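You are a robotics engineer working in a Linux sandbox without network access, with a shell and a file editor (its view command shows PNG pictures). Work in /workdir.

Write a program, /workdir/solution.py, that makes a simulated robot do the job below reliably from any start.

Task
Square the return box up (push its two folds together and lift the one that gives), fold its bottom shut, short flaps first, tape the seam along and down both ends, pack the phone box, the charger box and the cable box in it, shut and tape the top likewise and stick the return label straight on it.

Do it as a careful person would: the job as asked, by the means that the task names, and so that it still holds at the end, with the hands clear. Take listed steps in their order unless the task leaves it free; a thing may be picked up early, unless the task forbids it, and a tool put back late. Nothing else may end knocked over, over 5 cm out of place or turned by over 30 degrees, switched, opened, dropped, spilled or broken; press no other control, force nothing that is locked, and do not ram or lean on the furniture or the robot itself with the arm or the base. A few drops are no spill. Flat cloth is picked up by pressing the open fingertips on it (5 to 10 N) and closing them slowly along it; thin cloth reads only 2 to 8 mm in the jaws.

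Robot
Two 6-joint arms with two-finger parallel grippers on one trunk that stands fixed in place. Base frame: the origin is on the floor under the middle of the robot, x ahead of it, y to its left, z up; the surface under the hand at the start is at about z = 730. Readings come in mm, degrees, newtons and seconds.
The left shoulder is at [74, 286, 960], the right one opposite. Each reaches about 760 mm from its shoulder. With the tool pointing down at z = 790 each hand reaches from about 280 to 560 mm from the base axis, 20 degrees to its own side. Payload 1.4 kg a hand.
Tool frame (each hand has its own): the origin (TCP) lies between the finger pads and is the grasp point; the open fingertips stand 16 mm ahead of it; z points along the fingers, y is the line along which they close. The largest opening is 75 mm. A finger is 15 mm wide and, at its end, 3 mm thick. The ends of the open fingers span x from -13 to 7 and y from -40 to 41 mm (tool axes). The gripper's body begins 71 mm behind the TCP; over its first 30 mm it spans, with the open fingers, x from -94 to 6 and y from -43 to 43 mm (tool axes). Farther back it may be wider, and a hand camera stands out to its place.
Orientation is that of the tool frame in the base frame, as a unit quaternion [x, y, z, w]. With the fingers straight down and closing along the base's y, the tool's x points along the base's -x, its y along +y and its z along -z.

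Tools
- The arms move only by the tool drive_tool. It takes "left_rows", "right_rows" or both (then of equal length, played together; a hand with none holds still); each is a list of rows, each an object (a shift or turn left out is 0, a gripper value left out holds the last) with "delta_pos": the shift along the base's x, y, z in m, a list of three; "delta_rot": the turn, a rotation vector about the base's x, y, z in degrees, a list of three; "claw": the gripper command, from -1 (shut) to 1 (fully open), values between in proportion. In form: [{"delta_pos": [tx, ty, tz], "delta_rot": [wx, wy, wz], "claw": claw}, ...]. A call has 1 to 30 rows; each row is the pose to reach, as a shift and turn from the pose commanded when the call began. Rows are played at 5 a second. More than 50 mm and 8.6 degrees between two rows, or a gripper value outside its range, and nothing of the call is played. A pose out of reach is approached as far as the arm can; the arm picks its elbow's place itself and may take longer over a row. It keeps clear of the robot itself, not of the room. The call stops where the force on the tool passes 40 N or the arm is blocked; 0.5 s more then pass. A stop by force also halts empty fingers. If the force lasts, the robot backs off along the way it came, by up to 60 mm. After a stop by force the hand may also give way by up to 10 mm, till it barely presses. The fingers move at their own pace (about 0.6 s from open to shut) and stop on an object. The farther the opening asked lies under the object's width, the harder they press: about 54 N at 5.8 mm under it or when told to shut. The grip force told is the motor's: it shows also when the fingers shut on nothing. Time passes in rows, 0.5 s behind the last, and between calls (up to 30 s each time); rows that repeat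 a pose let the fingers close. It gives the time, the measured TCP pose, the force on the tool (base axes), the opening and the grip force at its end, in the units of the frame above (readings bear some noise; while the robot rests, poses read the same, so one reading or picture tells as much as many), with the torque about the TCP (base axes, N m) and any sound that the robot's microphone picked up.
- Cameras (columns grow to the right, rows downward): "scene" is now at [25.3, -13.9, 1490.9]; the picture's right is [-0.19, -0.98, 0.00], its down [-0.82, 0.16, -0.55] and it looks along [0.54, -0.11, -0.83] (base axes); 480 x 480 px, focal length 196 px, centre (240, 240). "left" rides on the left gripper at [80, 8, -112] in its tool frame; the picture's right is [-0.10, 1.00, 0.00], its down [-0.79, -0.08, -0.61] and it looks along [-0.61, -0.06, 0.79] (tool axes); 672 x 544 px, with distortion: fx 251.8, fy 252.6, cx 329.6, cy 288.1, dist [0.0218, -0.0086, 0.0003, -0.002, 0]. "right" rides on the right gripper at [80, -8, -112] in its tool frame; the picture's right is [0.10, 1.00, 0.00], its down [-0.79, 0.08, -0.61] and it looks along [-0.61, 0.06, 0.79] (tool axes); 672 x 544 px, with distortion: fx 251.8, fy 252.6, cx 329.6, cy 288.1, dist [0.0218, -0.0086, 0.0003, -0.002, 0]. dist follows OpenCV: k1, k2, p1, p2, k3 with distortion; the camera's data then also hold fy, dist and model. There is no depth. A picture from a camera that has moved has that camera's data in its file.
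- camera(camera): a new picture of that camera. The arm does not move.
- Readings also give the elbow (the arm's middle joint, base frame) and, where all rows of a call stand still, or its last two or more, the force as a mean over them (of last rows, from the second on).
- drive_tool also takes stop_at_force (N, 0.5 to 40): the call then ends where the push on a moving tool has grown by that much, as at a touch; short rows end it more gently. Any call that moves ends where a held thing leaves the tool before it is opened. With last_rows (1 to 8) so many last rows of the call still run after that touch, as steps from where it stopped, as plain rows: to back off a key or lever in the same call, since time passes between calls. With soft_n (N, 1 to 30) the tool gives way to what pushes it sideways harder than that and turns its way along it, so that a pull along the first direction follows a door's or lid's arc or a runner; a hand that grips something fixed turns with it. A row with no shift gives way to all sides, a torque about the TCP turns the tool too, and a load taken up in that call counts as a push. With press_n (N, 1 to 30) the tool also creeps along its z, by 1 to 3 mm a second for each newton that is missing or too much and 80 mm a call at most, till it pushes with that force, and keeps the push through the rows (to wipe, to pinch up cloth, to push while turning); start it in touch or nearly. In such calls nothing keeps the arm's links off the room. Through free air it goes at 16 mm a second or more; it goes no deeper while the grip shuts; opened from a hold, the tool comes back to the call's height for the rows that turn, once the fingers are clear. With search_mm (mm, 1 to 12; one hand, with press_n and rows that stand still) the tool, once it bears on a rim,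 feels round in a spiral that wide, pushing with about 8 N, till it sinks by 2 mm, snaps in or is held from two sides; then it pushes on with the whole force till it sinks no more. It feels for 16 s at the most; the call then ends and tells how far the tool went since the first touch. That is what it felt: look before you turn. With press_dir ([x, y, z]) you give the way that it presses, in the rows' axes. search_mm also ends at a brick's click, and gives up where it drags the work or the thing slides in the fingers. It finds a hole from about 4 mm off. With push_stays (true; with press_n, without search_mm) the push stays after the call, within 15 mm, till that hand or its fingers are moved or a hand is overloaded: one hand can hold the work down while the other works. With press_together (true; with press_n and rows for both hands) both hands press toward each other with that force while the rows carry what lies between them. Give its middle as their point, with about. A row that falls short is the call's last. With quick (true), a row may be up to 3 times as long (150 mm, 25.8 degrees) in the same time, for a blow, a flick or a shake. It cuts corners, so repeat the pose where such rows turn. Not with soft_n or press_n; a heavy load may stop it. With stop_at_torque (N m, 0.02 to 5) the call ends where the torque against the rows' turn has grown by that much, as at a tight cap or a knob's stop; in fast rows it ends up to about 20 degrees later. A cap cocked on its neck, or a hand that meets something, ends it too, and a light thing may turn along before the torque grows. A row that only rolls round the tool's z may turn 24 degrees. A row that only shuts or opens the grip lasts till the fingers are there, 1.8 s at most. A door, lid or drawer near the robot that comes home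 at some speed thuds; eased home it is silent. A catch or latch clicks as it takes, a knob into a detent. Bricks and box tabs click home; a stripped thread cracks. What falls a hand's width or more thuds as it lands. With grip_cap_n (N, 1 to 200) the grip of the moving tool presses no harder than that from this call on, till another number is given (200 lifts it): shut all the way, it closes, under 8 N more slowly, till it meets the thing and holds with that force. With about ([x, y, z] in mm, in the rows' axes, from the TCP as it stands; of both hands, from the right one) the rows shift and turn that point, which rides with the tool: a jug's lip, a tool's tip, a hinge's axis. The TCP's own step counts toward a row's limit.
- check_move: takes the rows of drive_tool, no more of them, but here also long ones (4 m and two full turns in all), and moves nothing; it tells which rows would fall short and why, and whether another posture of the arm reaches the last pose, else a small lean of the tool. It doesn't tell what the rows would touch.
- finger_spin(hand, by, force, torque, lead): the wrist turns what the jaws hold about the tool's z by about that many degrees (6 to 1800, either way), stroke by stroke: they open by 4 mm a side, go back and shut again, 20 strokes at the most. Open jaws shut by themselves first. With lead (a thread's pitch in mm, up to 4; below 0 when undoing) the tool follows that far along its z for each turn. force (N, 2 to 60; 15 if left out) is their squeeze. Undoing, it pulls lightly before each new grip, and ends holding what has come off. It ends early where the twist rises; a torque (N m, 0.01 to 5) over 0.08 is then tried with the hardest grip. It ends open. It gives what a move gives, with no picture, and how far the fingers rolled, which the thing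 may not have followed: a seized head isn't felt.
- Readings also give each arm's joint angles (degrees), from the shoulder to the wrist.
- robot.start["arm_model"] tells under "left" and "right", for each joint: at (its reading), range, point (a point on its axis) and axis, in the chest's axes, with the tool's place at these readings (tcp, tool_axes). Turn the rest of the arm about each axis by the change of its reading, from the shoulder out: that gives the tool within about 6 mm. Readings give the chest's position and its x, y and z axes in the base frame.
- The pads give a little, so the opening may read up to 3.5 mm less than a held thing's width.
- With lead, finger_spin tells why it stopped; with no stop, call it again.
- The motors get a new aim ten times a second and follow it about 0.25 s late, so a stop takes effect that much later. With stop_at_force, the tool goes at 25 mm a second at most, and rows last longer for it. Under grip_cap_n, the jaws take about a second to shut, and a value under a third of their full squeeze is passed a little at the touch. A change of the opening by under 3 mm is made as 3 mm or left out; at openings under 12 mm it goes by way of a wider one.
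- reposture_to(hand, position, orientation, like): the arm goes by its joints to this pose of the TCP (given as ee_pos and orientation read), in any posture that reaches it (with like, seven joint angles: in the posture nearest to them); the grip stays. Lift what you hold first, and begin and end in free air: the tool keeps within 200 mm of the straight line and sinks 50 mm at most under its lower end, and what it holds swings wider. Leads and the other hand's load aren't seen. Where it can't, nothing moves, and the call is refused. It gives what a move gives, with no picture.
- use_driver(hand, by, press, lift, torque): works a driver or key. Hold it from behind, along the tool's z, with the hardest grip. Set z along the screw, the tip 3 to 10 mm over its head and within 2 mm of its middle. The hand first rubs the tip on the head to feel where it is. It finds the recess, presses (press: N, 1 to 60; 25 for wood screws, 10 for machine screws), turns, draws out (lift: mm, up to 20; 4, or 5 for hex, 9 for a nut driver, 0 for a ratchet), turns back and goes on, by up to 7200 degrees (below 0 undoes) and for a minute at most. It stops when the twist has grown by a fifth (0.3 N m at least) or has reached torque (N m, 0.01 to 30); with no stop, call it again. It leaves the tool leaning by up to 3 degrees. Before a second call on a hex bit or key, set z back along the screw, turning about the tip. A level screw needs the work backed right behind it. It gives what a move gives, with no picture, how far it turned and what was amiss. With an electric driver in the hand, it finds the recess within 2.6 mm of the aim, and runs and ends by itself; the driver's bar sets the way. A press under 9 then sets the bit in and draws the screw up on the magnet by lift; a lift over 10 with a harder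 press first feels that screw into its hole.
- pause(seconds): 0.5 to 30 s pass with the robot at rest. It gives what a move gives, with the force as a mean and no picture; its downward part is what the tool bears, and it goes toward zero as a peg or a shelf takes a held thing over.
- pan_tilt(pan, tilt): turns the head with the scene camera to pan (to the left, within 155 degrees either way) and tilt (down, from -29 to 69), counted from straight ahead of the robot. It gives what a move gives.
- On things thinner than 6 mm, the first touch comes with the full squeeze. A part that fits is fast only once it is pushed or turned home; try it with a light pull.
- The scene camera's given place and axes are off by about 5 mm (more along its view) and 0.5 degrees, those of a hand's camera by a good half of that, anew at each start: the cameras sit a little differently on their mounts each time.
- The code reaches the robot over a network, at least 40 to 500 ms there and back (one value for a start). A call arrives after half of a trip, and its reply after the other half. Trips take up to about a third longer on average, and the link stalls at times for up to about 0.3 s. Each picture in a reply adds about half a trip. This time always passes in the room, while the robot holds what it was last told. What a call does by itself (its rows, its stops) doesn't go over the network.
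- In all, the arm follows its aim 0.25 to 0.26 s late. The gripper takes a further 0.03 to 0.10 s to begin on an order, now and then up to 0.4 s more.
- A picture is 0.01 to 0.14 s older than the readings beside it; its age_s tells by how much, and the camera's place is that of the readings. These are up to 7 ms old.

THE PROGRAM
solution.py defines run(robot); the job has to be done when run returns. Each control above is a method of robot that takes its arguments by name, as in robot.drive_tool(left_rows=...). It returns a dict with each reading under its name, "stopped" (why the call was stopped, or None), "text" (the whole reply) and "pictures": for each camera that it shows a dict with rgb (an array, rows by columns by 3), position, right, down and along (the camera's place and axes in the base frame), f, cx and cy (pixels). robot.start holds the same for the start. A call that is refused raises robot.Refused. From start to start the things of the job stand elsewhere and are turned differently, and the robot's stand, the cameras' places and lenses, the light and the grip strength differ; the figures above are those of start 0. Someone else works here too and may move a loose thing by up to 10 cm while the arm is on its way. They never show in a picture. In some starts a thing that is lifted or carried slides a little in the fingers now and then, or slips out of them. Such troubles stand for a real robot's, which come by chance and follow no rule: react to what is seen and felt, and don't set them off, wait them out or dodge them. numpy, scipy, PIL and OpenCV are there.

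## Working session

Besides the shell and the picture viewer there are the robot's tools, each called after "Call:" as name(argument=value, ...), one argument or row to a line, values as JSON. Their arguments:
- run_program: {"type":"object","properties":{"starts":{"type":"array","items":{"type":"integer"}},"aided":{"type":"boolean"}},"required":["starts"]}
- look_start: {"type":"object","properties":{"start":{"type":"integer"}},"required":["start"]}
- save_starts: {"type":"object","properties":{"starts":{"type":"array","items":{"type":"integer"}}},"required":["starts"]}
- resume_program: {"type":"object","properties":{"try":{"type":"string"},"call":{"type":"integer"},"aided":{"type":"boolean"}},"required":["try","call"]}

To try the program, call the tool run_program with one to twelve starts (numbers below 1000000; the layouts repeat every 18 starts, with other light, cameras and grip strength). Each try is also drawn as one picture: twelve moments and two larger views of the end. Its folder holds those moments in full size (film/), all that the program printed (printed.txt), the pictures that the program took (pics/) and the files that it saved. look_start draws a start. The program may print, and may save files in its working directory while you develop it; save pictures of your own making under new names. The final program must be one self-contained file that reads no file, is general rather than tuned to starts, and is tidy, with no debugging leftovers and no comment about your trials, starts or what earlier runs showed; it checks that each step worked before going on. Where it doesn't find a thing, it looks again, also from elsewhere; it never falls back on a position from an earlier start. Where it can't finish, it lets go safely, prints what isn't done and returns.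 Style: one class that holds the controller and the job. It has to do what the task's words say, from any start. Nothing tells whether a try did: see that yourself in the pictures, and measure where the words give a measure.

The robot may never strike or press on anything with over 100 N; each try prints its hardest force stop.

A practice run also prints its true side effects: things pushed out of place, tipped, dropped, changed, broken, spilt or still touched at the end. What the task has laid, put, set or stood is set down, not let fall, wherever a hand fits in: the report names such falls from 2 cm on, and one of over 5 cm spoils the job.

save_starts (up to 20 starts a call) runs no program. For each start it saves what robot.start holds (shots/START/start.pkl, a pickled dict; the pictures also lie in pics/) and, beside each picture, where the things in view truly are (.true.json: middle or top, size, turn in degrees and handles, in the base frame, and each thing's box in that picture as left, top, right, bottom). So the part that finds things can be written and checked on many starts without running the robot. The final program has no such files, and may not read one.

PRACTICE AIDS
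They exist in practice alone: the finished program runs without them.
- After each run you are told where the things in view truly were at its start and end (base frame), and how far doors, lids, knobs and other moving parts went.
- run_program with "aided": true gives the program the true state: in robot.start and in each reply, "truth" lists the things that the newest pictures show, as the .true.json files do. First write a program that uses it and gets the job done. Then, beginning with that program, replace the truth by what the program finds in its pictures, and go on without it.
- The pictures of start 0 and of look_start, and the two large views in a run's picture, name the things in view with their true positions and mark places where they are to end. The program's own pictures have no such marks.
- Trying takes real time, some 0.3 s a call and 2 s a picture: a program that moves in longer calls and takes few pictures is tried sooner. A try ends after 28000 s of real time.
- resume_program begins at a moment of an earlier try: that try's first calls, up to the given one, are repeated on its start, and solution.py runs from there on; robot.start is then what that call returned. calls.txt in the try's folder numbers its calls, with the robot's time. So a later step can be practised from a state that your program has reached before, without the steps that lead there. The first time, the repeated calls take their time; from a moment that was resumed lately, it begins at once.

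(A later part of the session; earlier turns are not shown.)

```bash
cd /workdir && wc -l src/*.py t/*.py && cat mk && cat src/a_geo.py src/b_things.py
```

```text
   196 src/a_geo.py
   175 src/b_things.py
   233 src/c_ctl.py
   293 src/d_see.py
   193 src/e_hand.py
   314 src/f_box.py
    47 src/g_job.py
    33 t/col.py
    35 t/collect.py
    21 t/data.py
   119 t/devtail.py
    33 t/fake.py
    11 t/mont.py
    26 t/off.py
    40 t/pick_views.py
    22 t/plan.py
     5 t/s1.py
    20 t/show.py
    11 t/t1.py
    10 t/t10.py
     8 t/t2.py
    14 t/t3.py
    50 t/t4.py
    21 t/t5.py
    17 t/t6.py
    11 t/t7.py
    19 t/t8.py
    17 t/t9.py
  1994 total
#!/bin/bash
# mk [script]: build solution.py, with a dev script or plain
cd /workdir
if [ -n "$1" ]; then cat src/[a-y]_*.py t/devtail.py t/$1.py > solution.py; else cat src/[a-z]_*.py | grep -v 'self.note(\|self.share' > solution.py; fi
python3 -m py_compile solution.py && wc -l solution.py
"""Square up, fold, tape, pack and label a return box with two soft arms.

Lengths are in mm, angles in degrees, forces in N, all in the base frame.
For the box, u runs along its long walls to the robot's right and w across them, away from it.
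"""
import contextlib
import heapq
import itertools
from collections import namedtuple
from types import SimpleNamespace

import cv2
import numpy as np
from scipy.spatial.transform import Rotation

X, Y, Z = np.eye(3)
TABLE = 730.0

# ---------------------------------------------------------------- the robot
HANDS = ("left", "right")
CAMERAS = ("scene", *HANDS)
SIDE = {"left": 1.0, "right": -1.0}
OTHER = {"left": "right", "right": "left"}
LIMITS = np.array([[-148, 173], [-88, 118], [20, 175], [-88, 88], [2, 178], [-118, 118]], float)
STIFFNESS = np.array([80, 80, 80, 10, 10, 10.0])      # N m per radian between command and reading
FLEX = np.array([0.0, 0.03, 0.03, 0.68, 0.5, 0.5])    # degrees per N m between reading and link
PARK = np.array([-38, -5, 85, 62, 90, 0.0])
WATCH = {"left": np.array([-18, 18, 111, 69, 30, 66.0]), "right": np.array([-41, 13, 88, 71, 56, -51.0])}
SURVEY = np.array([[14, 14, 93, 24, 70, -74], [8, 38, 57, 72, 47, 10], [-13, 37, 85, 67, 41, 34], [-7, 29, 95, 70, 50, 73],
                   [48, 21, 74, 70, 114, 82], [62, -6, 131, 9, 134, 83], [63, 5, 113, 70, 126, -84]], float)
OPEN = 75.0
TCP = np.zeros(3)
TIP = np.array([-3.0, 0, 16])
FINGER = np.array([(16, -13, 3), (-11, -23, 10), (-30, -42, 19), (-48, -68, 30), (-56, -90, 32), (-71, -94, 32)], float)
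GRIPPER = np.array([(x, y, z, 0) for x in np.linspace(-94, 6, 6) for y in np.linspace(-43, 43, 5) for z in (-71, -87)]
                   + [(-44, 0, z, 32) for z in (-100, -125, -150, -175)]
                   + [(x, 0, -122, 6) for x in (0, 20, 40, 60)] + [(85, 0, -118, 21)], float)

Spot = namedtuple("Spot", "point axes at opening push", defaults=(TIP, None, TCP))
Spot.__doc__ = "The tool, turned to axes, has its point `at` on `point` and exerts the force `push` there."


def unit(v):
    return np.asarray(v, float) / np.linalg.norm(v)


def cos(angle):
    return np.cos(np.radians(angle))


def sin(angle):
    return np.sin(np.radians(angle))


def heading(angle):
    return cos(angle) * X + sin(angle) * Y


def bearing(v):
    return np.degrees(np.arctan2(v[1], v[0]))


def wrap(angle, period=360):
    return (angle + period / 2) % period - period / 2


def turned(rotvec):
    return Rotation.from_rotvec(np.radians(rotvec)).as_matrix()


def turn_of(matrix):
    return np.degrees(Rotation.from_matrix(matrix).as_rotvec())


def frame(z, x):
    """Axes with this z, and with x as near to the given one as may be."""
    z = unit(z)
    x = unit(x - (x @ z) * z)
    return np.column_stack([x, np.cross(z, x), z])


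def pose_of(spot):
    return spot.point - spot.axes @ spot.at, spot.axes


def moved(spot, shift=TCP, **changes):
    return spot._replace(point=spot.point + shift, **changes)


def above(spot, rise, back=0):
    """The spot raised and drawn back along the fingers, without its push."""
    return moved(spot, rise * Z - back * spot.axes[:, 2], push=TCP)


def on(state, spot, height=TABLE):
    """A spot given in the axes of a thing with this state (x, y, yaw), in the base frame."""
    turn = turned(state[2] * Z)
    return spot._replace(point=turn @ spot.point + [*state[:2], height], axes=turn @ spot.axes, push=turn @ spot.push)


def arm_chain(hand, q):
    """Shoulder, elbow, knuckle, wrist and TCP, and the tool's axes, for one or many sets of joint angles."""
    side = SIDE[hand]
    swing, shoulder, elbow, knuckle, yaw, roll = np.moveaxis(q, -1, 0)[..., None]
    out = cos(swing) * X - side * sin(swing) * Y

    def ray(angle):
        return sin(angle) * out + cos(angle) * Z

    pitch = shoulder + elbow + knuckle
    z = sin(yaw) * ray(pitch) - side * cos(yaw) * np.cross(Z, out)
    x = cos(roll) * ray(pitch + 90) - side * sin(roll) * np.cross(z, ray(pitch + 90))
    links = [np.array([60, 300 * side, 960]) + 20 * out, 264 * ray(shoulder),
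             245 * ray(shoulder + elbow) + 60 * ray(shoulder + elbow - 90), 74 * ray(pitch), 166.3 * z + 44 * x]
    return np.cumsum(np.stack(links, -2), -2), np.stack([x, np.cross(z, x), z], -1)


def tool_pose(hand, q):
    points, axes = arm_chain(hand, q)
    return points[..., 4, :], axes


def joints_for(hand, position, axes):
    """Joint angles that give a pose of the TCP; NaN where it is out of reach."""
    side = SIDE[hand]
    x, z = axes[:, 0], axes[:, 2]
    wrist = position - 166.3 * z - 44 * x - [60, 300 * side, 960]
    out = heading(bearing(wrist))
    pitch = wrap(np.degrees(np.arctan2(z @ out, z[2])) - 135) + 135
    far, high = wrist @ out - 20 - 74 * sin(pitch), wrist[2] - 74 * cos(pitch)
    upper, lower = 264.0, np.hypot(245, 60)
    stretch = (far ** 2 + high ** 2 - upper ** 2 - lower ** 2) / (2 * upper * lower)
    if abs(stretch) > 1:
        return np.full(6, np.nan)
    bend = np.degrees(np.arccos(stretch))
    shoulder = np.degrees(np.arctan2(far, high) - np.arctan2(lower * sin(bend), upper + lower * cos(bend)))
    elbow = bend + np.degrees(np.arctan2(60, 245))
    yaw = np.degrees(np.arcsin(np.clip(z[1] * out[0] - z[0] * out[1], -1, 1)))
    level = cos(pitch) * out - sin(pitch) * Z
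    roll = np.degrees(np.arctan2(np.linalg.det([level, x, z]), level @ x))
    return np.array([-side * bearing(wrist), shoulder, elbow, pitch - shoulder - elbow, 90 + side * yaw, -side * roll])


def joint_room(q):
    """How far the joint nearest to its end is from it."""
    return np.nan_to_num(np.minimum(q - LIMITS[:, 0], LIMITS[:, 1] - q).min(-1), nan=-99)


def joint_torques(hand, q, loads):
    """Torques (N m) that forces at points of the tool, given as (point, force), put on the joints."""
    (shoulder, elbow, knuckle, wrist, tcp), axes = arm_chain(hand, q)
    side = SIDE[hand]
    across = heading(90 - side * q[0])
    pivots = np.array([[60, 300 * side, 960], shoulder, elbow, knuckle, wrist, wrist])
    spins = np.array([-side * Z, across, across, across, -side * unit(np.cross(across, wrist - knuckle)), -side * axes[:, 2]])
    moment = sum((np.cross(tcp + axes @ at - pivots, force) for at, force in loads), np.zeros((6, 3)))
    return (spins * moment).sum(1) / 1000


def hand_balls(opening):
    """The gripper as balls (x, y, z, radius) in the tool's axes."""
    balls = []
    for z in (16, 7, -2, -11, -20, -30, -40, -48, -56, -68):
        back, thick = (np.interp(-z, -FINGER[:, 0], FINGER[:, i]) for i in (1, 2))
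        for x in np.linspace(back, 6, 2 + int((6 - back) / 24)):
            balls += [(x, s * (opening / 2 + t), z, 0) for s in (1, -1) for t in (0, thick)]
    return np.vstack([balls, GRIPPER])


def arm_balls(hand, q, balls):
    """The given balls of the hand and those of the arm's links in the base frame."""
    points, axes = arm_chain(hand, q)
    on_hand = points[..., 4:, :] + balls[:, :3] @ np.swapaxes(axes, -1, -2)
    place = np.r_[0.2:1:0.2, 1:2.01:0.125, 2.5, 3]
    share = np.maximum(0, 1 - np.abs(place[:, None] - np.arange(5)))
    radii = np.r_[balls[:, 3], np.interp(place, (0, 1, 1.3, 2, 3), (44, 52, 52, 40, 36))]
    centres = np.concatenate([on_hand, share @ points], -2)
    return np.concatenate([centres, np.broadcast_to(radii[:, None], centres.shape[:-1] + (1,))], -1)


def block(centre, size, axes=np.eye(3)):
    return np.asarray(centre, float), axes, np.asarray(size, float) / 2


def gap(balls, blocks):
    """The least distance from the balls (..., n, 4) to any of the blocks; below zero inside."""
    least = np.full(balls.shape[:-2], 999.0)
    for centre, axes, half in blocks:
        d = np.abs((balls[..., :3] - centre) @ axes) - half
        away = np.sqrt((np.maximum(d, 0) ** 2).sum(-1)) + np.minimum(d.max(-1), 0) - balls[..., 3]
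        least = np.minimum(least, away.min(-1))
    return least


TRUNK = [block((0, 0, 905), (400, 900, 30)), block((0, 0, 1200), (120, 120, 600))]
TABLE_TOP = block((500, 0, TABLE - 100), (2000, 3000, 200))


# ---------------------------------------------------------------- the things
ITEMS = {"phone": np.array([138, 58, 30.0]), "charger": np.array([70, 50, 34.0]), "cable": np.array([85, 46, 26.0])}
LABEL_HEIGHT = 805.0
# How a thing differs from the table in log(red / green), log(blue / green) and log(green), scaled to about one.
COLOURS = {"box": (1.8, -1.8, 0), "phone": (3, -3, 1.2), "label": (0, 0, 3.5), "leaflet": (1, -1, 4), "charger": (-1.6, 1.6, 0),
           "cable": (0.5, -1.2, 0), "gun": (1.6, 1.6, 0)}
GRID = np.stack(np.meshgrid(np.arange(150, 1000, 4.0), np.arange(-950, 600, 4.0), 0, indexing="ij"), -1)[:, :, 0]
FLAPS = ("left", "right", "near", "far")
# Width in the jaws, squeeze, weight and centre of mass.
GRIPS = {"phone": (58, 20, 2.0, 15 * Z), "charger": (49.5, 20, 0.8, 17 * Z), "cable": (45.5, 20, 0.6, 13 * Z), "gun": (22, 200, 5.0, np.array([10, -5, 29.0]))}
# How an item is held to go into the box (pitch, offset) and where it goes (u, w, headings of the tool's x, height).
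PACKING = {"phone": (16, 24, 0, 0, (0, 180), 8), "charger": (0, 16, -29, -10, (-90,), 38), "cable": (0, 22, 29, -5, (-90,), 38)}
ROLLER = np.array([140.5, -49.5, 29])
HOVER = 75.0
ASIDE = 170          # the work keeps to the right of this y
# Where the arms can do each piece of the work (x, y, yaw).
SQUARING, FOLDING, TAPING = np.array([410, -130, -80.0]), np.array([485, -210, -64.0]), np.array([452, -165, -56.0])
LYING, FILLING = np.array([470, -130, -75.0]), np.array([365, -30, -125.0])
GUN_STAND = np.array([390, -543, 47.0])


def placed(parts, origin, axes):
    return [(origin + axes @ centre, axes @ turn, half) for centre, turn, half in parts]


def balls_of(parts):
    """Points on the edges and faces of blocks, as balls without a radius."""
    points = np.vstack([centre + np.array(list(itertools.product(*[np.linspace(-h, h, 2 + int(h / 25)) if h > 3 else [0] for h in half]))) @ axes.T
                        for centre, axes, half in parts])
    return np.c_[points, np.zeros(len(points))]


def board(start, along, length, across, width, outward):
    """A panel of card, from the middle of one edge of its inner face."""
    return block(start + along * length / 2 + 2 * outward, (length, width, 4), np.column_stack([along, across, outward]))


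def box_parts(skew, flaps, far_end):
    """The box about its middle: x along the long walls, z toward the end whose flaps are given."""
    short, slant = cos(skew) * X + sin(skew) * Y, sin(skew) * X - cos(skew) * Y
    walls = [(-95 * X, -slant, short, 140, 42), (95 * X, slant, short, 140, 42), (-70 * short, -Y, X, 190, 46), (70 * short, Y, X, 190, 46)]
    parts = [board(middle - height * Z, Z, 2 * height, across, width, out) for middle, out, across, width, height in walls]
    for end, angles in ((Z, flaps), (-Z, [far_end] * 4)):
        for (middle, out, across, width, height), angle in zip(walls, angles):
            along, outward = cos(angle) * end - sin(angle) * out, cos(angle) * out + sin(angle) * end
            parts.append(board(middle + 2 * (out - outward) + height * end, along, 70, across, width - 2, outward))
    return parts


def gun_parts(whole):
    """The tape gun about its middle, lying on its side: its red handle and hub, or all of it."""
    handle = [block((-92, -17, 0), (122, 22, 34))]
    if whole:
        return handle + [block((32, 8.5, 0), (100, 100, 58), turned(angle * Z)) for angle in (0, 45)] + [block((115, -38, 0), (76, 50, 58))]
    return handle + [block((32, 8.5, 27), (72, 19.3, 1), turned(angle * Z)) for angle in range(0, 180, 30)]


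def shape(name, whole):
    """Blocks about the place on the table under a thing: what shows of it in its colour, or all of it."""
    if name == "gun":
        return placed(gun_parts(whole), 29 * Z, np.eye(3))
    if name == "leaflet":
        return [block((0, -31, 132), (420, 3, 295), turned(-26 * X))]
    if name == "label":
        return [block((0, 0, 75), (76, 114, 0.4))] + [block((0, 26, 37), (120, 118, 74))] * whole
    size = ITEMS[name]
    return [block(size[2] * Z, (*size[:2], 0.4))] if name == "phone" and not whole else [block(size[2] / 2 * Z, size)]


def item_grasp(name, flip, pitch, lean, off):
    """A grasp from above across an item, in its own axes."""
    _, width, height = ITEMS[name]
    x, opening = heading(flip), min(OPEN, width + 22)
    tip = max(height - 19, 6 + opening / 2 * sin(abs(lean)) + 10 * sin(abs(pitch)))
    return Spot((off + 16 * sin(pitch)) * x + tip * Z, turned(lean * x) @ frame(-Z, x) @ turned(pitch * Y), 16 * Z, opening)


def gun_grasp(along, flip, pitch, lean):
    """A grasp from above across the tape gun's handle, in the gun's own axes."""
    return Spot(np.array([along, -17, 25 + 30 * sin(abs(lean))]), turned(lean * X) @ frame(-Z, heading(flip)) @ turned(pitch * Y), TCP, 60)


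def short_spot(side, angle, away=0, rho=57, force=0, lean=0.15):
    """Closed fingertips on the outside of a short flap (-1 left, 1 right), from the middle of the box's rim."""
    along, normal = cos(angle) * Z - side * sin(angle) * X, sin(angle) * Z + side * cos(angle) * X
    tilt = np.interp(angle, (15, 70), (80, 50))
    axes = frame(lean * Y - Z if side > 0 else sin(tilt) * X - cos(tilt) * Z, -Y)
    return Spot(95 * side * X - 48 * Y + rho * along + (5 + away) * normal, axes, TIP, 0, -force * normal)


def long_spot(side, angle):
    """Fingers round the left end of a long flap (-1 near, 1 far), from the middle of the box's rim."""
    along = cos(angle) * Z - side * sin(angle) * Y
    return Spot(72 * side * Y - 89 * X + 4 * Z + 54 * along, frame(cos(18) * X - sin(18) * along, -along), TCP, 45)


# ---------------------------------------------------------------- pictures
def project(view, eye, points):
    """Pixels of points for a camera at eye (position, axes)."""
    local = (points - eye[0]) @ eye[1]
    depth = np.maximum(local[..., 2], 1.0)
    x, y = np.clip(local[..., 0] / depth, -2, 2), np.clip(local[..., 1] / depth, -2, 2)
    k1, k2, p1, p2 = view.dist[:4]
    r = x * x + y * y
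    gain = 1 + k1 * r + k2 * np.minimum(r, 4) ** 2
    return np.stack([x * gain + 2 * p1 * x * y + p2 * (r + 2 * x * x), y * gain + p1 * (r + 2 * y * y) + 2 * p2 * x * y], -1) * view.focal + view.centre


def sample(image, pixels):
    """The image at the pixels; NaN outside of it."""
    flat = pixels.reshape(-1, 2).astype(np.float32)
    padded = np.concatenate([flat, np.zeros((-len(flat) % 1024 or 1024, 2), np.float32)]).reshape(-1, 1024, 2)
    values = cv2.remap(image, padded, None, cv2.INTER_LINEAR, borderValue=(np.nan,) * 3)
    return values.reshape(-1, *image.shape[2:])[:len(flat)].reshape(pixels.shape[:-1] + image.shape[2:])


def first_hits(origin, points, parts):
    """For each point and part, how far past the point the ray to it enters the part; inf if it never does."""
    centres, axes, halves = map(np.array, zip(*parts))
    distance = np.linalg.norm(points - origin, axis=1, keepdims=True)
    ray = np.einsum("nk,mkj->nmj", (points - origin) / distance, axes) + 1e-12
    start = np.einsum("mk,mkj->mj", origin - centres, axes)
    a, b = (-halves - start) / ray, (halves - start) / ray
    enter, leave = np.minimum(a, b).max(-1), np.maximum(a, b).min(-1)
    return np.where((enter < leave) & (enter > 0), enter - distance, np.inf)


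def outline(parts, others, origin, spacing):
    """Points where the parts stand out against what is behind them, seen from origin, spacing radians apart."""
    owner, local, along = [], [], []
    for index, (centre, axes, half) in enumerate(parts):
        seen_from = (origin - centre) @ axes
        for a in np.flatnonzero(half > 6):
            b, c = (a + 1) % 3, (a + 2) % 3
            for signs in itertools.product((-1, 1), repeat=2):
                if (signs[0] * seen_from[b] > half[b]) != (signs[1] * seen_from[c] > half[c]):
                    count = 2 + int(2 * half[a] * np.hypot(seen_from[b], seen_from[c]) / (seen_from @ seen_from) / spacing)
                    edge = np.empty((count, 3))
                    edge[:, a], edge[:, [b, c]] = np.linspace(-1, 1, 2 * count + 1)[1::2] * (half[a] - 2), signs * half[[b, c]]
                    owner, local, along = owner + [index] * count, local + list(edge), along + [axes[:, a]] * count
    marks = SimpleNamespace(owner=np.array(owner), local=np.array(local))
    points = points_of(marks, parts)
    out = np.cross(points - origin, along)
    out *= np.sign(((points - np.array([part[0] for part in parts])[owner]) * out).sum(1))[:, None] / np.linalg.norm(out, axis=1, keepdims=True)
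    behind = first_hits(origin, points + 4 * out, parts).min(1)
    keep = (first_hits(origin, points, parts + others).min(1) > -1.5) & (behind > 15)
    return SimpleNamespace(owner=marks.owner[keep], local=marks.local[keep], points=points[keep], out=out[keep], outer=np.isinf(behind[keep]))


def points_of(marks, parts):
    centres, axes, _ = map(np.array, zip(*parts))
    return centres[marks.owner] + np.einsum("nij,nj->ni", axes[marks.owner], marks.local)


def contrast(view, name, inner, outer):
    """How much more the inner pixels look like the thing than the outer ones, up to 1; NaN where unseen."""
    return np.clip((sample(view.tones, inner) - sample(view.tones, outer)) @ COLOURS[name], -0.5, 1)


def find_edges(view, name, pixels, normals, outer, reach):
    """How far along each normal the picture shows the edge, and how clear it is (0 to 1)."""
    steps = np.arange(-reach - 1.5, reach + 1.6, 0.5)
    line = pixels[:, None] + steps[:, None] * normals[:, None]
    colour, tone = sample(view.rgb, line), sample(view.tones, line) @ COLOURS[name]
    slope = np.linalg.norm(colour[:, 4:-2] - colour[:, 2:-4], axis=-1) / (colour[:, 3:-3].sum(-1) + 60)
    likely = np.where(outer[:, None], np.clip(1.6 * (tone[:, :-6] - tone[:, 6:]), 0.02, 1), 0.5)
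    slope, steps, rows = np.nan_to_num(slope), steps[3:-3], np.arange(len(pixels))
    peak = np.pad((slope[:, 1:-1] >= slope[:, :-2]) & (slope[:, 1:-1] > slope[:, 2:]), ((0, 0), (1, 1)))
    merit = np.nan_to_num(peak * np.sqrt(slope / 0.02) * likely)
    best = (merit * np.exp(-0.5 * (steps / reach) ** 2)).argmax(1).clip(1, len(steps) - 2)
    before, here, after = (slope[rows, best + i] for i in (-1, 0, 1))
    fine = np.clip(0.25 * (after - before) / np.maximum(2 * here - before - after, 1e-9), -0.25, 0.25)
    return steps[best] + fine, np.where(np.isnan(tone).any(1), np.nan, np.minimum(merit[rows, best], 1))
```

```bash
cd /workdir && cat src/c_ctl.py src/d_see.py
```

```text
class Packer:
    """The controller and the job. A step that goes wrong raises RuntimeError."""

    def __init__(self, robot):
        self.robot = robot
        self.now = robot.start
        self.offsets = {hand: np.zeros(6) for hand in HANDS}
        self.mounts = {camera: np.zeros(6) for camera in CAMERAS}
        self.opening = {hand: self.width(hand) for hand in HANDS}
        self.held = dict.fromkeys(HANDS)
        self.command, self.aim, self.give = {}, {}, {}
        self.things = {}
        self.stance = "lying"
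        self.bottom_shut = False
        self.heard = []
        self.random = np.random.default_rng(0)

    # ------------------------------------------------------------ readings
    def width(self, hand):
        return self.now[hand + "_gripper_width"]

    def reading(self, hand):
        return np.array(self.now[hand + "_ee_pos"], float), Rotation.from_quat(self.now[hand + "_orientation"]).as_matrix()

    def read_joints(self, hand):
        return np.delete(np.array(self.now[hand + "_joint angles"], float), 2)

    def weights(self, hand):
        held = self.held[hand]
        return [(held.centre, -held.weight * Z)] if held else []

    def slack(self, hand, q, loads):
        """True joint angles less their readings."""
        return self.offsets[hand] + FLEX * joint_torques(hand, q, loads + [(np.array([-44, 0, -96.0]), -9 * Z)])

    def joints(self, hand):
        q = self.read_joints(hand)
        return q + self.slack(hand, q, self.weights(hand))

    def where(self, hand, at=TIP):
        position, axes = tool_pose(hand, self.joints(hand))
        return position + axes @ at

    def miss(self, hand):
        """From the aim to where that point of the tool has got to."""
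        return self.where(hand, self.aim[hand].at) - self.aim[hand].point

    # ------------------------------------------------------------ motion
    def rebase(self):
        """Take the arms' present poses as their commands."""
        for hand in HANDS:
            position, axes = self.reading(hand)
            try:
                self.now = self.robot.reposture_to(hand=hand, position=position.tolist(), orientation=Rotation.from_matrix(axes).as_quat().tolist(),
                                                   like=list(self.now[hand + "_joint angles"]))
            except self.robot.Refused:
                pass
            self.command[hand] = position, axes
            q = joints_for(hand, position, axes)
            self.give[hand] = self.slack(hand, q, self.weights(hand))
            self.aim[hand] = Spot(*tool_pose(hand, q + self.give[hand]), TCP)

    def give_at(self, hand, spot):
        """True joint angles less those to command, so that the soft arm holds the spot with its push."""
        q = joints_for(hand, *pose_of(spot))
        loads = self.weights(hand) + [(spot.at, -spot.push)]
        return self.slack(hand, q, loads) + np.degrees(joint_torques(hand, q, loads) / STIFFNESS)

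    def go(self, step=30.0, turn=6.0, rows=1, **paths):
        """Lead one hand or both in straight lines through a spot or a list of them."""
        paths = {hand: path if isinstance(path, list) else [path] for hand, path in paths.items()}
        commands = {hand: [] for hand in paths}
        last = {hand: (self.aim[hand], self.give[hand], self.opening[hand]) for hand in paths}
        for index in range(max(map(len, paths.values()))):
            legs, count = {}, rows
            for hand, path in paths.items():
                spot = path[min(index, len(path) - 1)]
                if joint_room(joints_for(hand, *pose_of(spot))) < -1:
                    raise RuntimeError(f"the {hand} hand cannot reach its aim")
                position, axes = pose_of(last[hand][0])
                start, spin = position + axes @ spot.at, turn_of(spot.axes @ axes.T)
                legs[hand] = spot, start, axes, spin
                count = max(count, int(np.ceil(max(np.linalg.norm(spot.point - start) / step, np.linalg.norm(spin) / turn))))
            for hand, (spot, start, axes, spin) in legs.items():
                _, give0, opening0 = last[hand]
                give, opening = self.give_at(hand, spot), opening0 if spot.opening is None else spot.opening
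                for t in np.arange(1, count + 1) / count:
                    q = joints_for(hand, *pose_of(Spot(start + t * (spot.point - start), turned(t * spin) @ axes, spot.at)))
                    if np.isnan(q[0]):
                        raise RuntimeError(f"the {hand} hand's way is out of reach")
                    commands[hand].append((*tool_pose(hand, q - give0 - t * (give - give0)), opening0 + t * (opening - opening0)))
                last[hand] = spot, give, opening
        self.play(commands)
        for hand in paths:
            self.aim[hand], self.give[hand], self.opening[hand] = last[hand]

    def play(self, commands, **options):
        """Send commanded poses and openings as rows, splitting steps that are too long for one."""
        rows = {hand: [] for hand in commands}
        for poses in zip(*commands.values()):
            before = [row[-1] if row else self.command[hand] for hand, row in rows.items()]
            steps = [(b[0] - a[0], turn_of(b[1] @ a[1].T)) for a, b in zip(before, poses)]
            count = 1 + int(max(max(np.linalg.norm(shift) / 48, np.linalg.norm(spin) / 8.3) for shift, spin in steps))
            for row, a, b, (shift, spin) in zip(rows.values(), before, poses, steps):
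                row += [(a[0] + t * shift, turned(t * spin) @ a[1], b[2]) for t in np.arange(1, count + 1) / count]
        for first in range(0, max(map(len, rows.values())), 30):
            call = {}
            for hand, row in rows.items():
                position, axes = self.command[hand]
                call[hand + "_rows"] = [{"delta_pos": ((p - position) / 1000).tolist(), "delta_rot": turn_of(a @ axes.T).tolist(),
                                         "claw": float(np.clip(2 * opening / OPEN - 1, -1, 1))} for p, a, opening in row[first:first + 30]]
                self.command[hand] = row[first:first + 30][-1][:2]
            self.now = self.robot.drive_tool(**call, **options)
            self.heard += str(self.now.get("heard", "")).replace(",", " ").split()
            trouble = self.now["stopped"] or next((key for key in self.now if "out of reach" in key), None)
            if trouble:
                for hand in HANDS:
                    if "left the tool" in trouble and hand + " hand" in trouble:
                        self.lose(hand)
                self.rebase()
                raise RuntimeError(trouble)

    def lose(self, hand):
        """Take what the hand held to lie under it."""
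        held = self.held[hand]
        if held:
            position, axes = tool_pose(hand, self.joints(hand))
            self.things[held.name] = np.array([*(position + axes @ held.origin)[:2], bearing(axes @ held.axes[:, 0])])
            self.held[hand] = None

    def grip(self, hand, opening, force=200):
        """Work the fingers with the arm still, and give the width they come to."""
        self.opening[hand] = opening
        self.play({hand: [(*self.command[hand], opening)] * (3 if opening else 6)}, grip_cap_n=force)
        return self.width(hand)

    def shift(self, hand, by, **options):
        """Move straight on from the aim and stop pushing."""
        self.go(**{hand: moved(self.aim[hand], by, push=TCP, opening=None)}, **options)

    # ------------------------------------------------------------ finding a way
    def balls(self, hand, opening=None):
        balls = hand_balls(self.opening[hand] if opening is None else opening)
        return np.vstack([balls, self.held[hand].balls]) if self.held[hand] else balls

    def obstacles(self, but=()):
        carried = [held.name for held in self.held.values() if held]
        return [part for name in self.things if name not in (*but, *carried) for part in self.parts(name, whole=True)]

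    def clearance(self, hand, q, balls, blocks):
        """Room between the arm at joint angles q (n, 6) and the blocks, the table, the trunk and the other arm."""
        mine = arm_balls(hand, q, balls)
        theirs = arm_balls(OTHER[hand], self.joints(OTHER[hand]), self.balls(OTHER[hand]))
        theirs = theirs[(np.arange(len(theirs)) % 7 == 0) | (theirs[:, 3] > 15)]
        some = mine[:, (np.arange(mine.shape[1]) % 5 == 0) | (mine[0, :, 3] > 15)]
        apart = np.linalg.norm(some[:, :, None, :3] - theirs[:, :3], axis=-1) - some[:, :, None, 3] - theirs[:, 3]
        return np.minimum(gap(mine, blocks + TRUNK + [TABLE_TOP]), apart.min((1, 2)) - 22)

    def route(self, hand, start, goal, balls, blocks):
        """Joint angles along the shortest way found that keeps clear of everything."""
        ends = np.array([start, goal])
        ends_room, ends_balls = self.clearance(hand, ends, balls, blocks), arm_balls(hand, ends, balls[::16])[..., :3]

        def free(q, room):
            off = np.linalg.norm(arm_balls(hand, q, balls[::16])[:, None, :, :3] - ends_balls, axis=-1).max(-1)
            return self.clearance(hand, q, balls, blocks) >= np.minimum(room, (ends_room - 2 + 0.12 * off).min(-1))

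        def length(a, b):
            return np.linalg.norm((b - a) * [9, 9, 7, 4.5, 3.5, 3], axis=-1)

        def between(a, b):
            return np.linspace(a, b, 2 + int(length(a, b) / 22))

        if free(between(start, goal), 35).all():
            return ends
        lifts = [joints_for(hand, p + rise * Z - back * axes[:, 2], axes) for p, axes in zip(*tool_pose(hand, ends))
                 for rise, back in ((50, 0), (120, 0), (200, 0), (0, 70), (60, 70))]
        for room, spread in ((35, 1.0), (22, 1.3), (12, 1.6)):
            loose = start + self.random.uniform(-0.1, 1.1, (60, 1)).clip(0, 1) * (goal - start)
            loose += spread * self.random.normal([0, -12, -4, 0, 0, 0], [12, 12, 14, 20, 14, 18], (60, 6))
            nodes = np.vstack([lifts, loose])
            nodes = nodes[joint_room(nodes) > 7]
            nodes = np.vstack([ends, nodes[free(nodes, room)]])
            queue, reached = [(0.0, 0.0, (0,))], set()
            while queue:
                _, cost, way = heapq.heappop(queue)
                if way[-1] in reached or len(way) > 1 and not free(between(*nodes[list(way[-2:])]), room).all():
                    continue
                if way[-1] == 1:
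                    return nodes[list(way)]
                reached.add(way[-1])
                for i in set(range(len(nodes))) - reached:
                    further = cost + length(nodes[way[-1]], nodes[i]) + 40
                    heapq.heappush(queue, (further + length(nodes[i], goal), further, way + (i,)))
        raise RuntimeError(f"no free way for the {hand} hand")

    def travel(self, hand, spot, but=()):
        """Bring the hand to the spot through free air, round whatever is in the way."""
        goal = joints_for(hand, *pose_of(spot))
        if joint_room(goal) < 0:
            raise RuntimeError(f"the {hand} hand cannot reach its aim")
        opening = self.opening[hand] if spot.opening is None else spot.opening
        start = joints_for(hand, *pose_of(self.aim[hand]))
        way = self.route(hand, start, goal, self.balls(hand, max(opening, self.opening[hand])), self.obstacles(but))
        spots = []
        for a, b in zip(way, way[1:]):
            positions, axes = tool_pose(hand, np.linspace(a, b, 9))
            count = 1 + int(max(np.linalg.norm(np.diff(positions, axis=0), axis=1).max() / 34,
                                np.linalg.norm(turn_of(axes[1:] @ axes[:-1].transpose(0, 2, 1)), axis=1).max() / 7) * 8)
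            spots += [Spot(*tool_pose(hand, a + t * (b - a)), TCP) for t in np.r_[1:count + 1, count] / count]
        spots[-1] = spot
        self.go(step=48, turn=8.3, **{hand: spots})

    def assume(self, hand, q):
        if np.abs(self.joints(hand) - q).max() > 4:
            self.travel(hand, Spot(*tool_pose(hand, q), TCP))

    def park(self, *hands):
        for hand in hands or HANDS:
            self.assume(hand, PARK)

    def watch(self, *hands):
        """Hold the hands aside with their cameras on the work."""
        for hand in hands or HANDS:
            self.assume(hand, WATCH[hand])

    def can_reach(self, hand, spots, blocks):
        """Whether the arm can hold each of the spots, clear of the blocks."""
        q = np.array([joints_for(hand, *pose_of(spot)) for spot in spots])
        return (joint_room(q - self.offsets[hand]).min() > 5
                and gap(arm_balls(hand, q, hand_balls(spots[0].opening)), blocks + TRUNK + [TABLE_TOP]).min() > 4)

    # ------------------------------------------------------------ where things are
    def box_pose(self, state):
        """Middle and axes of the box; a lying one has its z toward the robot."""
        x, y, yaw, skew = state[:4]
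        u, w = heading(yaw), heading(yaw + 90)
        if self.stance == "lying":
            return np.array([x, y, TABLE + 4 + 70 * sin(skew)]), np.column_stack([u, Z, -w])
        return np.array([x, y, TABLE + (48 if self.bottom_shut else 116)]), np.column_stack([u, w, Z])

    def parts(self, name, whole=False, state=None):
        """The thing as blocks. Its state is x, y and yaw; the box adds its skew and the angles of its four upper flaps."""
        state = self.things[name] if state is None else state
        if name == "box":
            return placed(box_parts(state[3], state[4:], 90 * self.bottom_shut), *self.box_pose(state))
        for hand, held in self.held.items():
            if held and held.name == name:
                return placed(placed(shape(name, whole), *self.in_hand(hand, state)), *tool_pose(hand, self.joints(hand)))
        return placed(shape(name, whole), np.array([*state[:2], TABLE]), turned(state[2] * Z))

    def in_hand(self, hand, state=None):
        """Origin and axes of the held thing in those of the tool. Its state is how it has shifted and turned in the fingers."""
        held = self.held[hand]
        state = self.things[held.name] if state is None else state
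        turn = turned(state[3:])
        return turn @ held.origin + state[:3], turn @ held.axes

    def picture(self, camera):
        """A new view, with the arms blanked out of it."""
        shot = self.robot.camera(camera=camera)["pictures"][camera]
        left, _, right = np.linalg.svd(np.column_stack([shot["right"], shot["down"], shot["along"]]))
        rgb = cv2.GaussianBlur(np.asarray(shot["rgb"], np.float32), (0, 0), 0.7)
        view = SimpleNamespace(camera=camera, position=np.array(shot["position"], float), axes=left @ right, nudge=np.zeros(6), rgb=rgb,
                               focal=np.array([shot["f"], shot.get("fy", shot["f"])]), centre=np.array([shot["cx"], shot["cy"]]),
                               dist=shot.get("dist", np.zeros(5)))
        if camera in HANDS:
            position, axes = tool_pose(camera, self.read_joints(camera))
            view.position, view.axes = (view.position - position) @ axes, axes.T @ view.axes
< truncated lines 272-300 >
...t = max(centre[2] for centre, _, _ in flat)
        flat = [(centre * [1, 1, 0], axes, half + 30 * np.abs(axes[2])) for centre, axes, half in flat]
        grid = GRID + height * Z
        tones = self.against_table(view, grid)
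        free = self.covered(view, grid, [self.table]) & ~self.covered(view, grid, self.obstacles(but=[name, *but]))
        tone = np.nan_to_num(np.clip(tones @ COLOURS[name], -0.5 * (name == "label"), 1)) * free
        tone = cv2.morphologyEx(tone, cv2.MORPH_CLOSE, np.ones((5, 5) if name == "phone" else (3, 3)))
        size = 4 * int(max(np.linalg.norm(centre) + half[:2].max() for centre, _, half in flat) / 4) + 60
        patch = np.stack(np.meshgrid(*[np.arange(-size, size + 1, 4.0)] * 2, 0, 0, indexing="ij"), -1)[:, :, 0]
        best = -np.inf, None
        for yaw in np.arange(-180, 180 if name == "gun" else 0, 7.5):
            away = gap(patch, placed(flat, TCP, turned(yaw * Z)))
            inside, ring = away < 0, (away > 10) & (away < 30)
            fit = cv2.filter2D(tone, -1, inside / inside.sum() - ring / ring.sum())
            if fit.max() > best[0]:
                best = fit.max(), np.array([*grid[np.unravel_index(fit.argmax(), fit.shape)][:2], yaw])
        return best[::-1]

    def covered(self, view, grid, blocks):
        """Where on the grid the view shows one of the blocks."""
        eye, mask = self.eye(view), np.zeros(view.tones.shape[:2], np.float32)
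        for centre, axes, half in blocks:
            corners = project(view, eye, centre + (np.array(list(itertools.product((-1, 1), repeat=3))) * (half + 3)) @ axes.T)
            cv2.fillConvexPoly(mask, cv2.convexHull(np.round(corners).astype(np.int32)), 1)
        return sample(mask, project(view, eye, grid)) > 0.5

    def against_table(self, view, points):
        """The view's tones at the points, less that of the bare table."""
        middle = np.array(list(itertools.product(range(250, 680, 15), range(-500, 200, 15), [TABLE])))
        table, tones = (sample(view.tones, project(view, self.eye(view), where)) for where in (middle, points))
        return tones - np.nanmedian(table, axis=0)

    def map_table(self, view):
        """Take the table's rim from a view of it."""
        tones = np.nan_to_num(self.against_table(view, GRID + TABLE * Z), nan=9)
        bare = (np.abs(tones[..., 0] - tones[..., 1]) < 0.07) & (np.abs(tones[..., 2]) < 0.35)
        _, labels, stats, _ = cv2.connectedComponentsWithStats(cv2.morphologyEx(bare.astype(np.uint8), cv2.MORPH_OPEN, np.ones((5, 5))))
        points = GRID[labels == 1 + stats[1:, cv2.CC_STAT_AREA].argmax()]
        centre, size, yaw = cv2.minAreaRect(points[:, :2].astype(np.float32))
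        self.table = block((*centre, TABLE), (size[0] - 24, size[1] - 24, 0), turned(yaw * Z))

    def seek(self, name, views, reach, swing):
        """Move a thing to where, within reach and swing of its place, its outline fits the views best."""
        state, step = self.things[name], max(reach / 8, 3.0)
        shifts = np.array(list(itertools.product(*[np.arange(-reach, reach + 1, step)] * 2, [0])))
        turns, middle = np.linspace(-swing, swing, 2 * int(swing / 5) + 3), np.array([*state[:2], 0])
        score = np.zeros((len(turns), len(shifts))) - 0.5 * np.linalg.norm(shifts, axis=1) / reach - 0.5 * np.abs(turns[:, None]) / swing
        for view in views:
            marks, eye = self.marks(name, view, 5 if view.camera == "scene" else 20), self.eye(view)
            pairs = (marks.points + np.array([-1, 1])[:, None, None] * (step + 2) * marks.out)[:, marks.outer] - middle
            for row, turn in zip(score, turns):
                inner, outer = project(view, eye, (pairs @ turned(turn * Z).T + middle)[:, None] + shifts[:, None])
                row += np.nan_to_num(contrast(view, name, inner, outer), nan=0.25).sum(1)
        turn, shift = np.unravel_index(score.argmax(), score.shape)
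        state[:3] += *shifts[shift, :2], turns[turn]
        return score.max()

    def align(self, view, names):
        """Turn the view's camera till the things' outlines fit it."""
        for span, step in ((7, 1.4), (1.4, 0.7)):
            (position, axes), nods = self.eye(view), np.arange(-span, span + 0.1, step)
            turns = np.array(list(itertools.product(nods, nods, np.linspace(-0.7, 0.7, 5) * span)))
            score = -0.1 * np.linalg.norm(turns, axis=1)
            for name in names:
                marks = self.marks(name, view, 12)
                wide = np.radians(step) * np.linalg.norm(marks.points - position, axis=1, keepdims=True) * marks.out
                inner, outer = (project(view, (position, axes @ turned(turns)), marks.points + side * wide) for side in (-1, 1))
                score += np.nan_to_num(contrast(view, name, inner, outer), nan=0.25).sum(1)
            view.nudge[3:] += turns[score.argmax()]

    def mount_from_fingers(self, views):
        """What is known of a hand camera's mount, as mean and spread, from where it sees the open fingertips."""
        view, equations = views[0], []
        backdrop = np.sort([view.rgb[..., 1] for view in views], axis=0)[-2:].mean(0)
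        for side in (-1, 1):
            tip = np.array([6.2, 38.5 * side, 15.5])
            guess = project(view, (view.position, view.axes), tip)
            patch = cv2.resize(cv2.getRectSubPix(backdrop, (35, 35), guess.tolist()), None, fx=4, fy=4, interpolation=cv2.INTER_CUBIC)
            rows, columns = np.nonzero(patch <= np.percentile(patch, (3, 60)).mean())
            apex = guess + (np.array([columns[rows < rows.min() + 5].mean(), rows.min()]) - 69.5) / 4
            across = np.c_[np.eye(2), (view.centre - apex) / view.focal]
            equations += list(np.c_[across, across @ ((tip - view.position) @ view.axes)])
        equations = np.array(equations)
        shift, miss = np.linalg.lstsq(equations[:, :3], equations[:, 3], rcond=None)[:2]
        if miss.sum() > 1.5 or np.abs(shift).max() > 15:
            return np.zeros(6), np.array([2.5, 2.5, 5, 0.25, 0.25, 0.25])
        return np.r_[shift, 0, 0, 0], np.array([0.7, 0.7, 1.2, 0.25, 0.25, 0.25])

    def fit(self, views, spreads, reaches, calibrate=None):
        """Adjust the things, within the spreads given for their states, till their outlines lie on the views' edges.

        With calibrate (mean and spread of each camera's mount), the arms' offsets and the cameras' mounts are adjusted too.
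        Gives, for each thing and view, the number of outline points that lie on an edge and the number in sight.
        """
        unknown = {name: (self.things[name], self.things[name].copy(), np.array(spread, float)) for name, spread in spreads.items()}
        for index, view in enumerate(views):
            unknown[index] = view.nudge, np.zeros(6), np.repeat([0.5, 0.05] if view.camera == "scene" else [1.2, 0.25], 3)
            if calibrate:
                unknown["mount", view.camera] = self.mounts[view.camera], *calibrate[view.camera]
            if calibrate and view.camera in HANDS:
                unknown["offset", view.camera] = self.offsets[view.camera], np.zeros(6), np.array([0.8, 0.9, 1.5, 2.5, 1.3, 2.1])
        ends = np.cumsum([len(value) for value, _, _ in unknown.values()])
        slots = {key: slice(end - len(unknown[key][0]), end) for key, end in zip(unknown, ends)}

        def varied(key, function):
            value, results = unknown[key][0], []
            for i in range(len(value)):
                value[i] += 0.01
                results.append(function())
                value[i] -= 0.01
            return results

        for reach in reaches:
            rows, misses, weights, tally = [], [], [], {name: np.zeros((len(views), 2)) for name in spreads}
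            shapes = {name: (self.parts(name), varied(name, lambda: self.parts(name))) for name in spreads}
            for index, view in enumerate(views):
                eye, span = self.eye(view), max(1.5, reach / 2) if view.camera == "scene" else reach
                eyes = {key: varied(key, lambda: self.eye(view)) for key in (index, ("mount", view.camera), ("offset", view.camera)) if key in unknown}
                for name, (parts, others) in shapes.items():
                    marks = self.marks(name, view, 3 if view.camera == "scene" else 6)
                    pixels = project(view, eye, marks.points)
                    normals = project(view, eye, marks.points + marks.out) - pixels
                    tangents = project(view, eye, marks.points + np.cross(marks.out, marks.points - eye[0]) / 300) - pixels
                    tangents /= np.linalg.norm(tangents, axis=1, keepdims=True) + 1e-9
                    normals -= tangents * (normals * tangents).sum(1, keepdims=True)
                    normals /= np.linalg.norm(normals, axis=1, keepdims=True) + 1e-9
                    miss, clear = find_edges(view, name, pixels, normals, marks.outer, span)
                    tally[name][index] = ((clear > 0.3) & (np.abs(miss) < 1.5) & marks.outer).sum(), (~np.isnan(clear) & marks.outer).sum()
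                    row = np.zeros((len(pixels), ends[-1]))
                    changed = {key: [project(view, other, marks.points) for other in eyes[key]] for key in eyes}
                    changed[name] = [project(view, eye, points_of(marks, other)) for other in others]
                    for key, results in changed.items():
                        row[:, slots[key]] = ((np.array(results) - pixels) * normals).sum(-1).T / 0.01
                    use = clear > 0.1
                    rows, misses, weights = rows + [row[use]], misses + [np.c_[miss, np.full(len(miss), span)][use]], weights + [clear[use]]
            rows, (misses, spans), weights = np.vstack(rows), np.vstack(misses).T, np.concatenate(weights)
            off, spread = (np.concatenate([part(*entry) for entry in unknown.values()]) for part in (lambda v, m, s: v - m, lambda v, m, s: s))
            change, loose = np.zeros(ends[-1]), np.zeros(ends[-1])
            for index in range(len(views)):
                loose[slots[index]] = 0.1
            for scale in (2, 1, 0.5, 0.3, 0.3):
                trust = 0.3 * weights / (1 + ((misses - rows @ change) / (scale * spans)) ** 2) ** 2
                firm = 1 / (spread ** 2 + loose * (off + change) ** 2 + 1e-8)
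                change = np.linalg.solve(rows.T @ (rows * trust[:, None]) + np.diag(firm), rows.T @ (trust * misses) - firm * off)
            for key, (value, _, _) in unknown.items():
                value += change[slots[key]]
        return tally

    def discover(self, name, view):
        """Look for a thing all over the table in one view; tell whether it was found."""
        state, fit = self.find(name, view)
        if fit > 0.45:
            self.things[name] = np.r_[state, 2, 0, 0, 0, 0] if name == "box" else state
            self.seek(name, [view], 12, 90 if name == "charger" else 12)
        return fit > 0.45

    def find_leaflet(self, view):
        trials = []
        for place in itertools.product((600, 800), (-400, -200, 0, 200)):
            self.things["leaflet"] = np.array([*place, -90.0])
            self.seek("leaflet", [view], 110, 15)
            trials.append((self.seek("leaflet", [view], 30, 6), self.things["leaflet"]))
        self.things["leaflet"] = max(trials, key=lambda trial: trial[0])[1]

    def face_carton(self, views):
        """Turn the flat carton's yaw, if need be, so that the slots between its upper flaps lie left of its middle."""
        state = self.things["box"]
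        local = np.array(list(itertools.product((-25, 25), np.arange(-12, 13), np.r_[-108:-55:4, 56:109:4])))
        points = np.c_[local[:, 0] + local[:, 1], local[:, 2], np.full(len(local), 9)] @ turned(state[2] * Z).T + [*state[:2], TABLE]
        light = np.ma.masked_invalid([sample(view.tones, project(view, self.eye(view), points))[:, 2] for view in views])
        lines = light.reshape(len(views), 2, 25, -1).mean(-1)
        if (lines.mean(-1) - lines.min(-1)).sum(0).argmax():
            state[2] = wrap(state[2] + 180)

    def calibrate(self, views):
        """Fit the arms' offsets, the cameras' mounts and the things' places to views from many postures."""
        mounts = {hand: self.mount_from_fingers([view for view in views if view.camera == hand]) for hand in HANDS}
        mounts["scene"] = np.zeros(6), np.array([2, 2, 4, 0.2, 0.2, 0.2])
        spreads = {name: np.pad([15, 15, 6], (0, len(state) - 3)) for name, state in self.things.items()}
        self.fit(views[:1], spreads, (6, 4, 3))
        for reaches in ((12, 8, 5, 3), (5, 3, 2, 2)):
            for view in views[1:]:
                view.nudge[:] = 0
                self.align(view, [name for name in self.things if name not in ("gun", "leaflet")])
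            tally = self.fit(views, spreads, reaches, mounts)
        return tally

    def survey(self):
        """Find everything, and learn from the same pictures where the hands and cameras truly are."""
        self.rebase()
        self.park()
        self.now = self.robot.pan_tilt(pan=-12, tilt=58)
        views = [self.picture("scene")]
        self.map_table(views[0])
        self.find_leaflet(views[0])
        missing = [name for name in ("box", "gun", "label", "charger", "cable", "phone") if not self.discover(name, views[0])]
        for hand in HANDS:
            for q in SURVEY:
                self.assume(hand, q)
                views.append(self.picture(hand))
            self.park(hand)
        self.calibrate(views)
        for name in missing:
            if not any(self.discover(name, view) and self.measure(name, views, 20, 12) for view in views):
                raise RuntimeError(f"the {name} is nowhere to be seen")
        self.face_carton(views)

    def measure(self, name, views, reach, swing):
        """Fit a thing to the views from within reach and swing of its place; tell whether they bear its outline out."""
        while reach > 15:
            self.seek(name, views, reach, swing)
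            reach, swing = reach / 5, swing / 5
        spread = [12, 12, 8]
        if name == "box":
            spread += [0] * 5 if self.things[name][3] < 10 else [8] + [10] * 4
        on_edge, in_sight = self.fit(views, {name: spread}, (8, 5, 3, 2))[name].sum(0)
        self.share = on_edge / max(in_sight, 20), in_sight
        return on_edge > 0.55 * max(in_sight, 20)

    def look(self, name, cameras=CAMERAS):
        """Find a thing again, where it should be or farther off; give how far that is from where it should be."""
        expected, views = self.things[name].copy(), [self.picture(camera) for camera in cameras]
        for reach, swing in ((24, 12), (130, 90)):
            if self.measure(name, views, reach, swing):
                return np.linalg.norm(self.things[name][:3] - expected[:3])
            self.things[name] = expected.copy()
        raise RuntimeError(f"the {name} is not where it should be")
```

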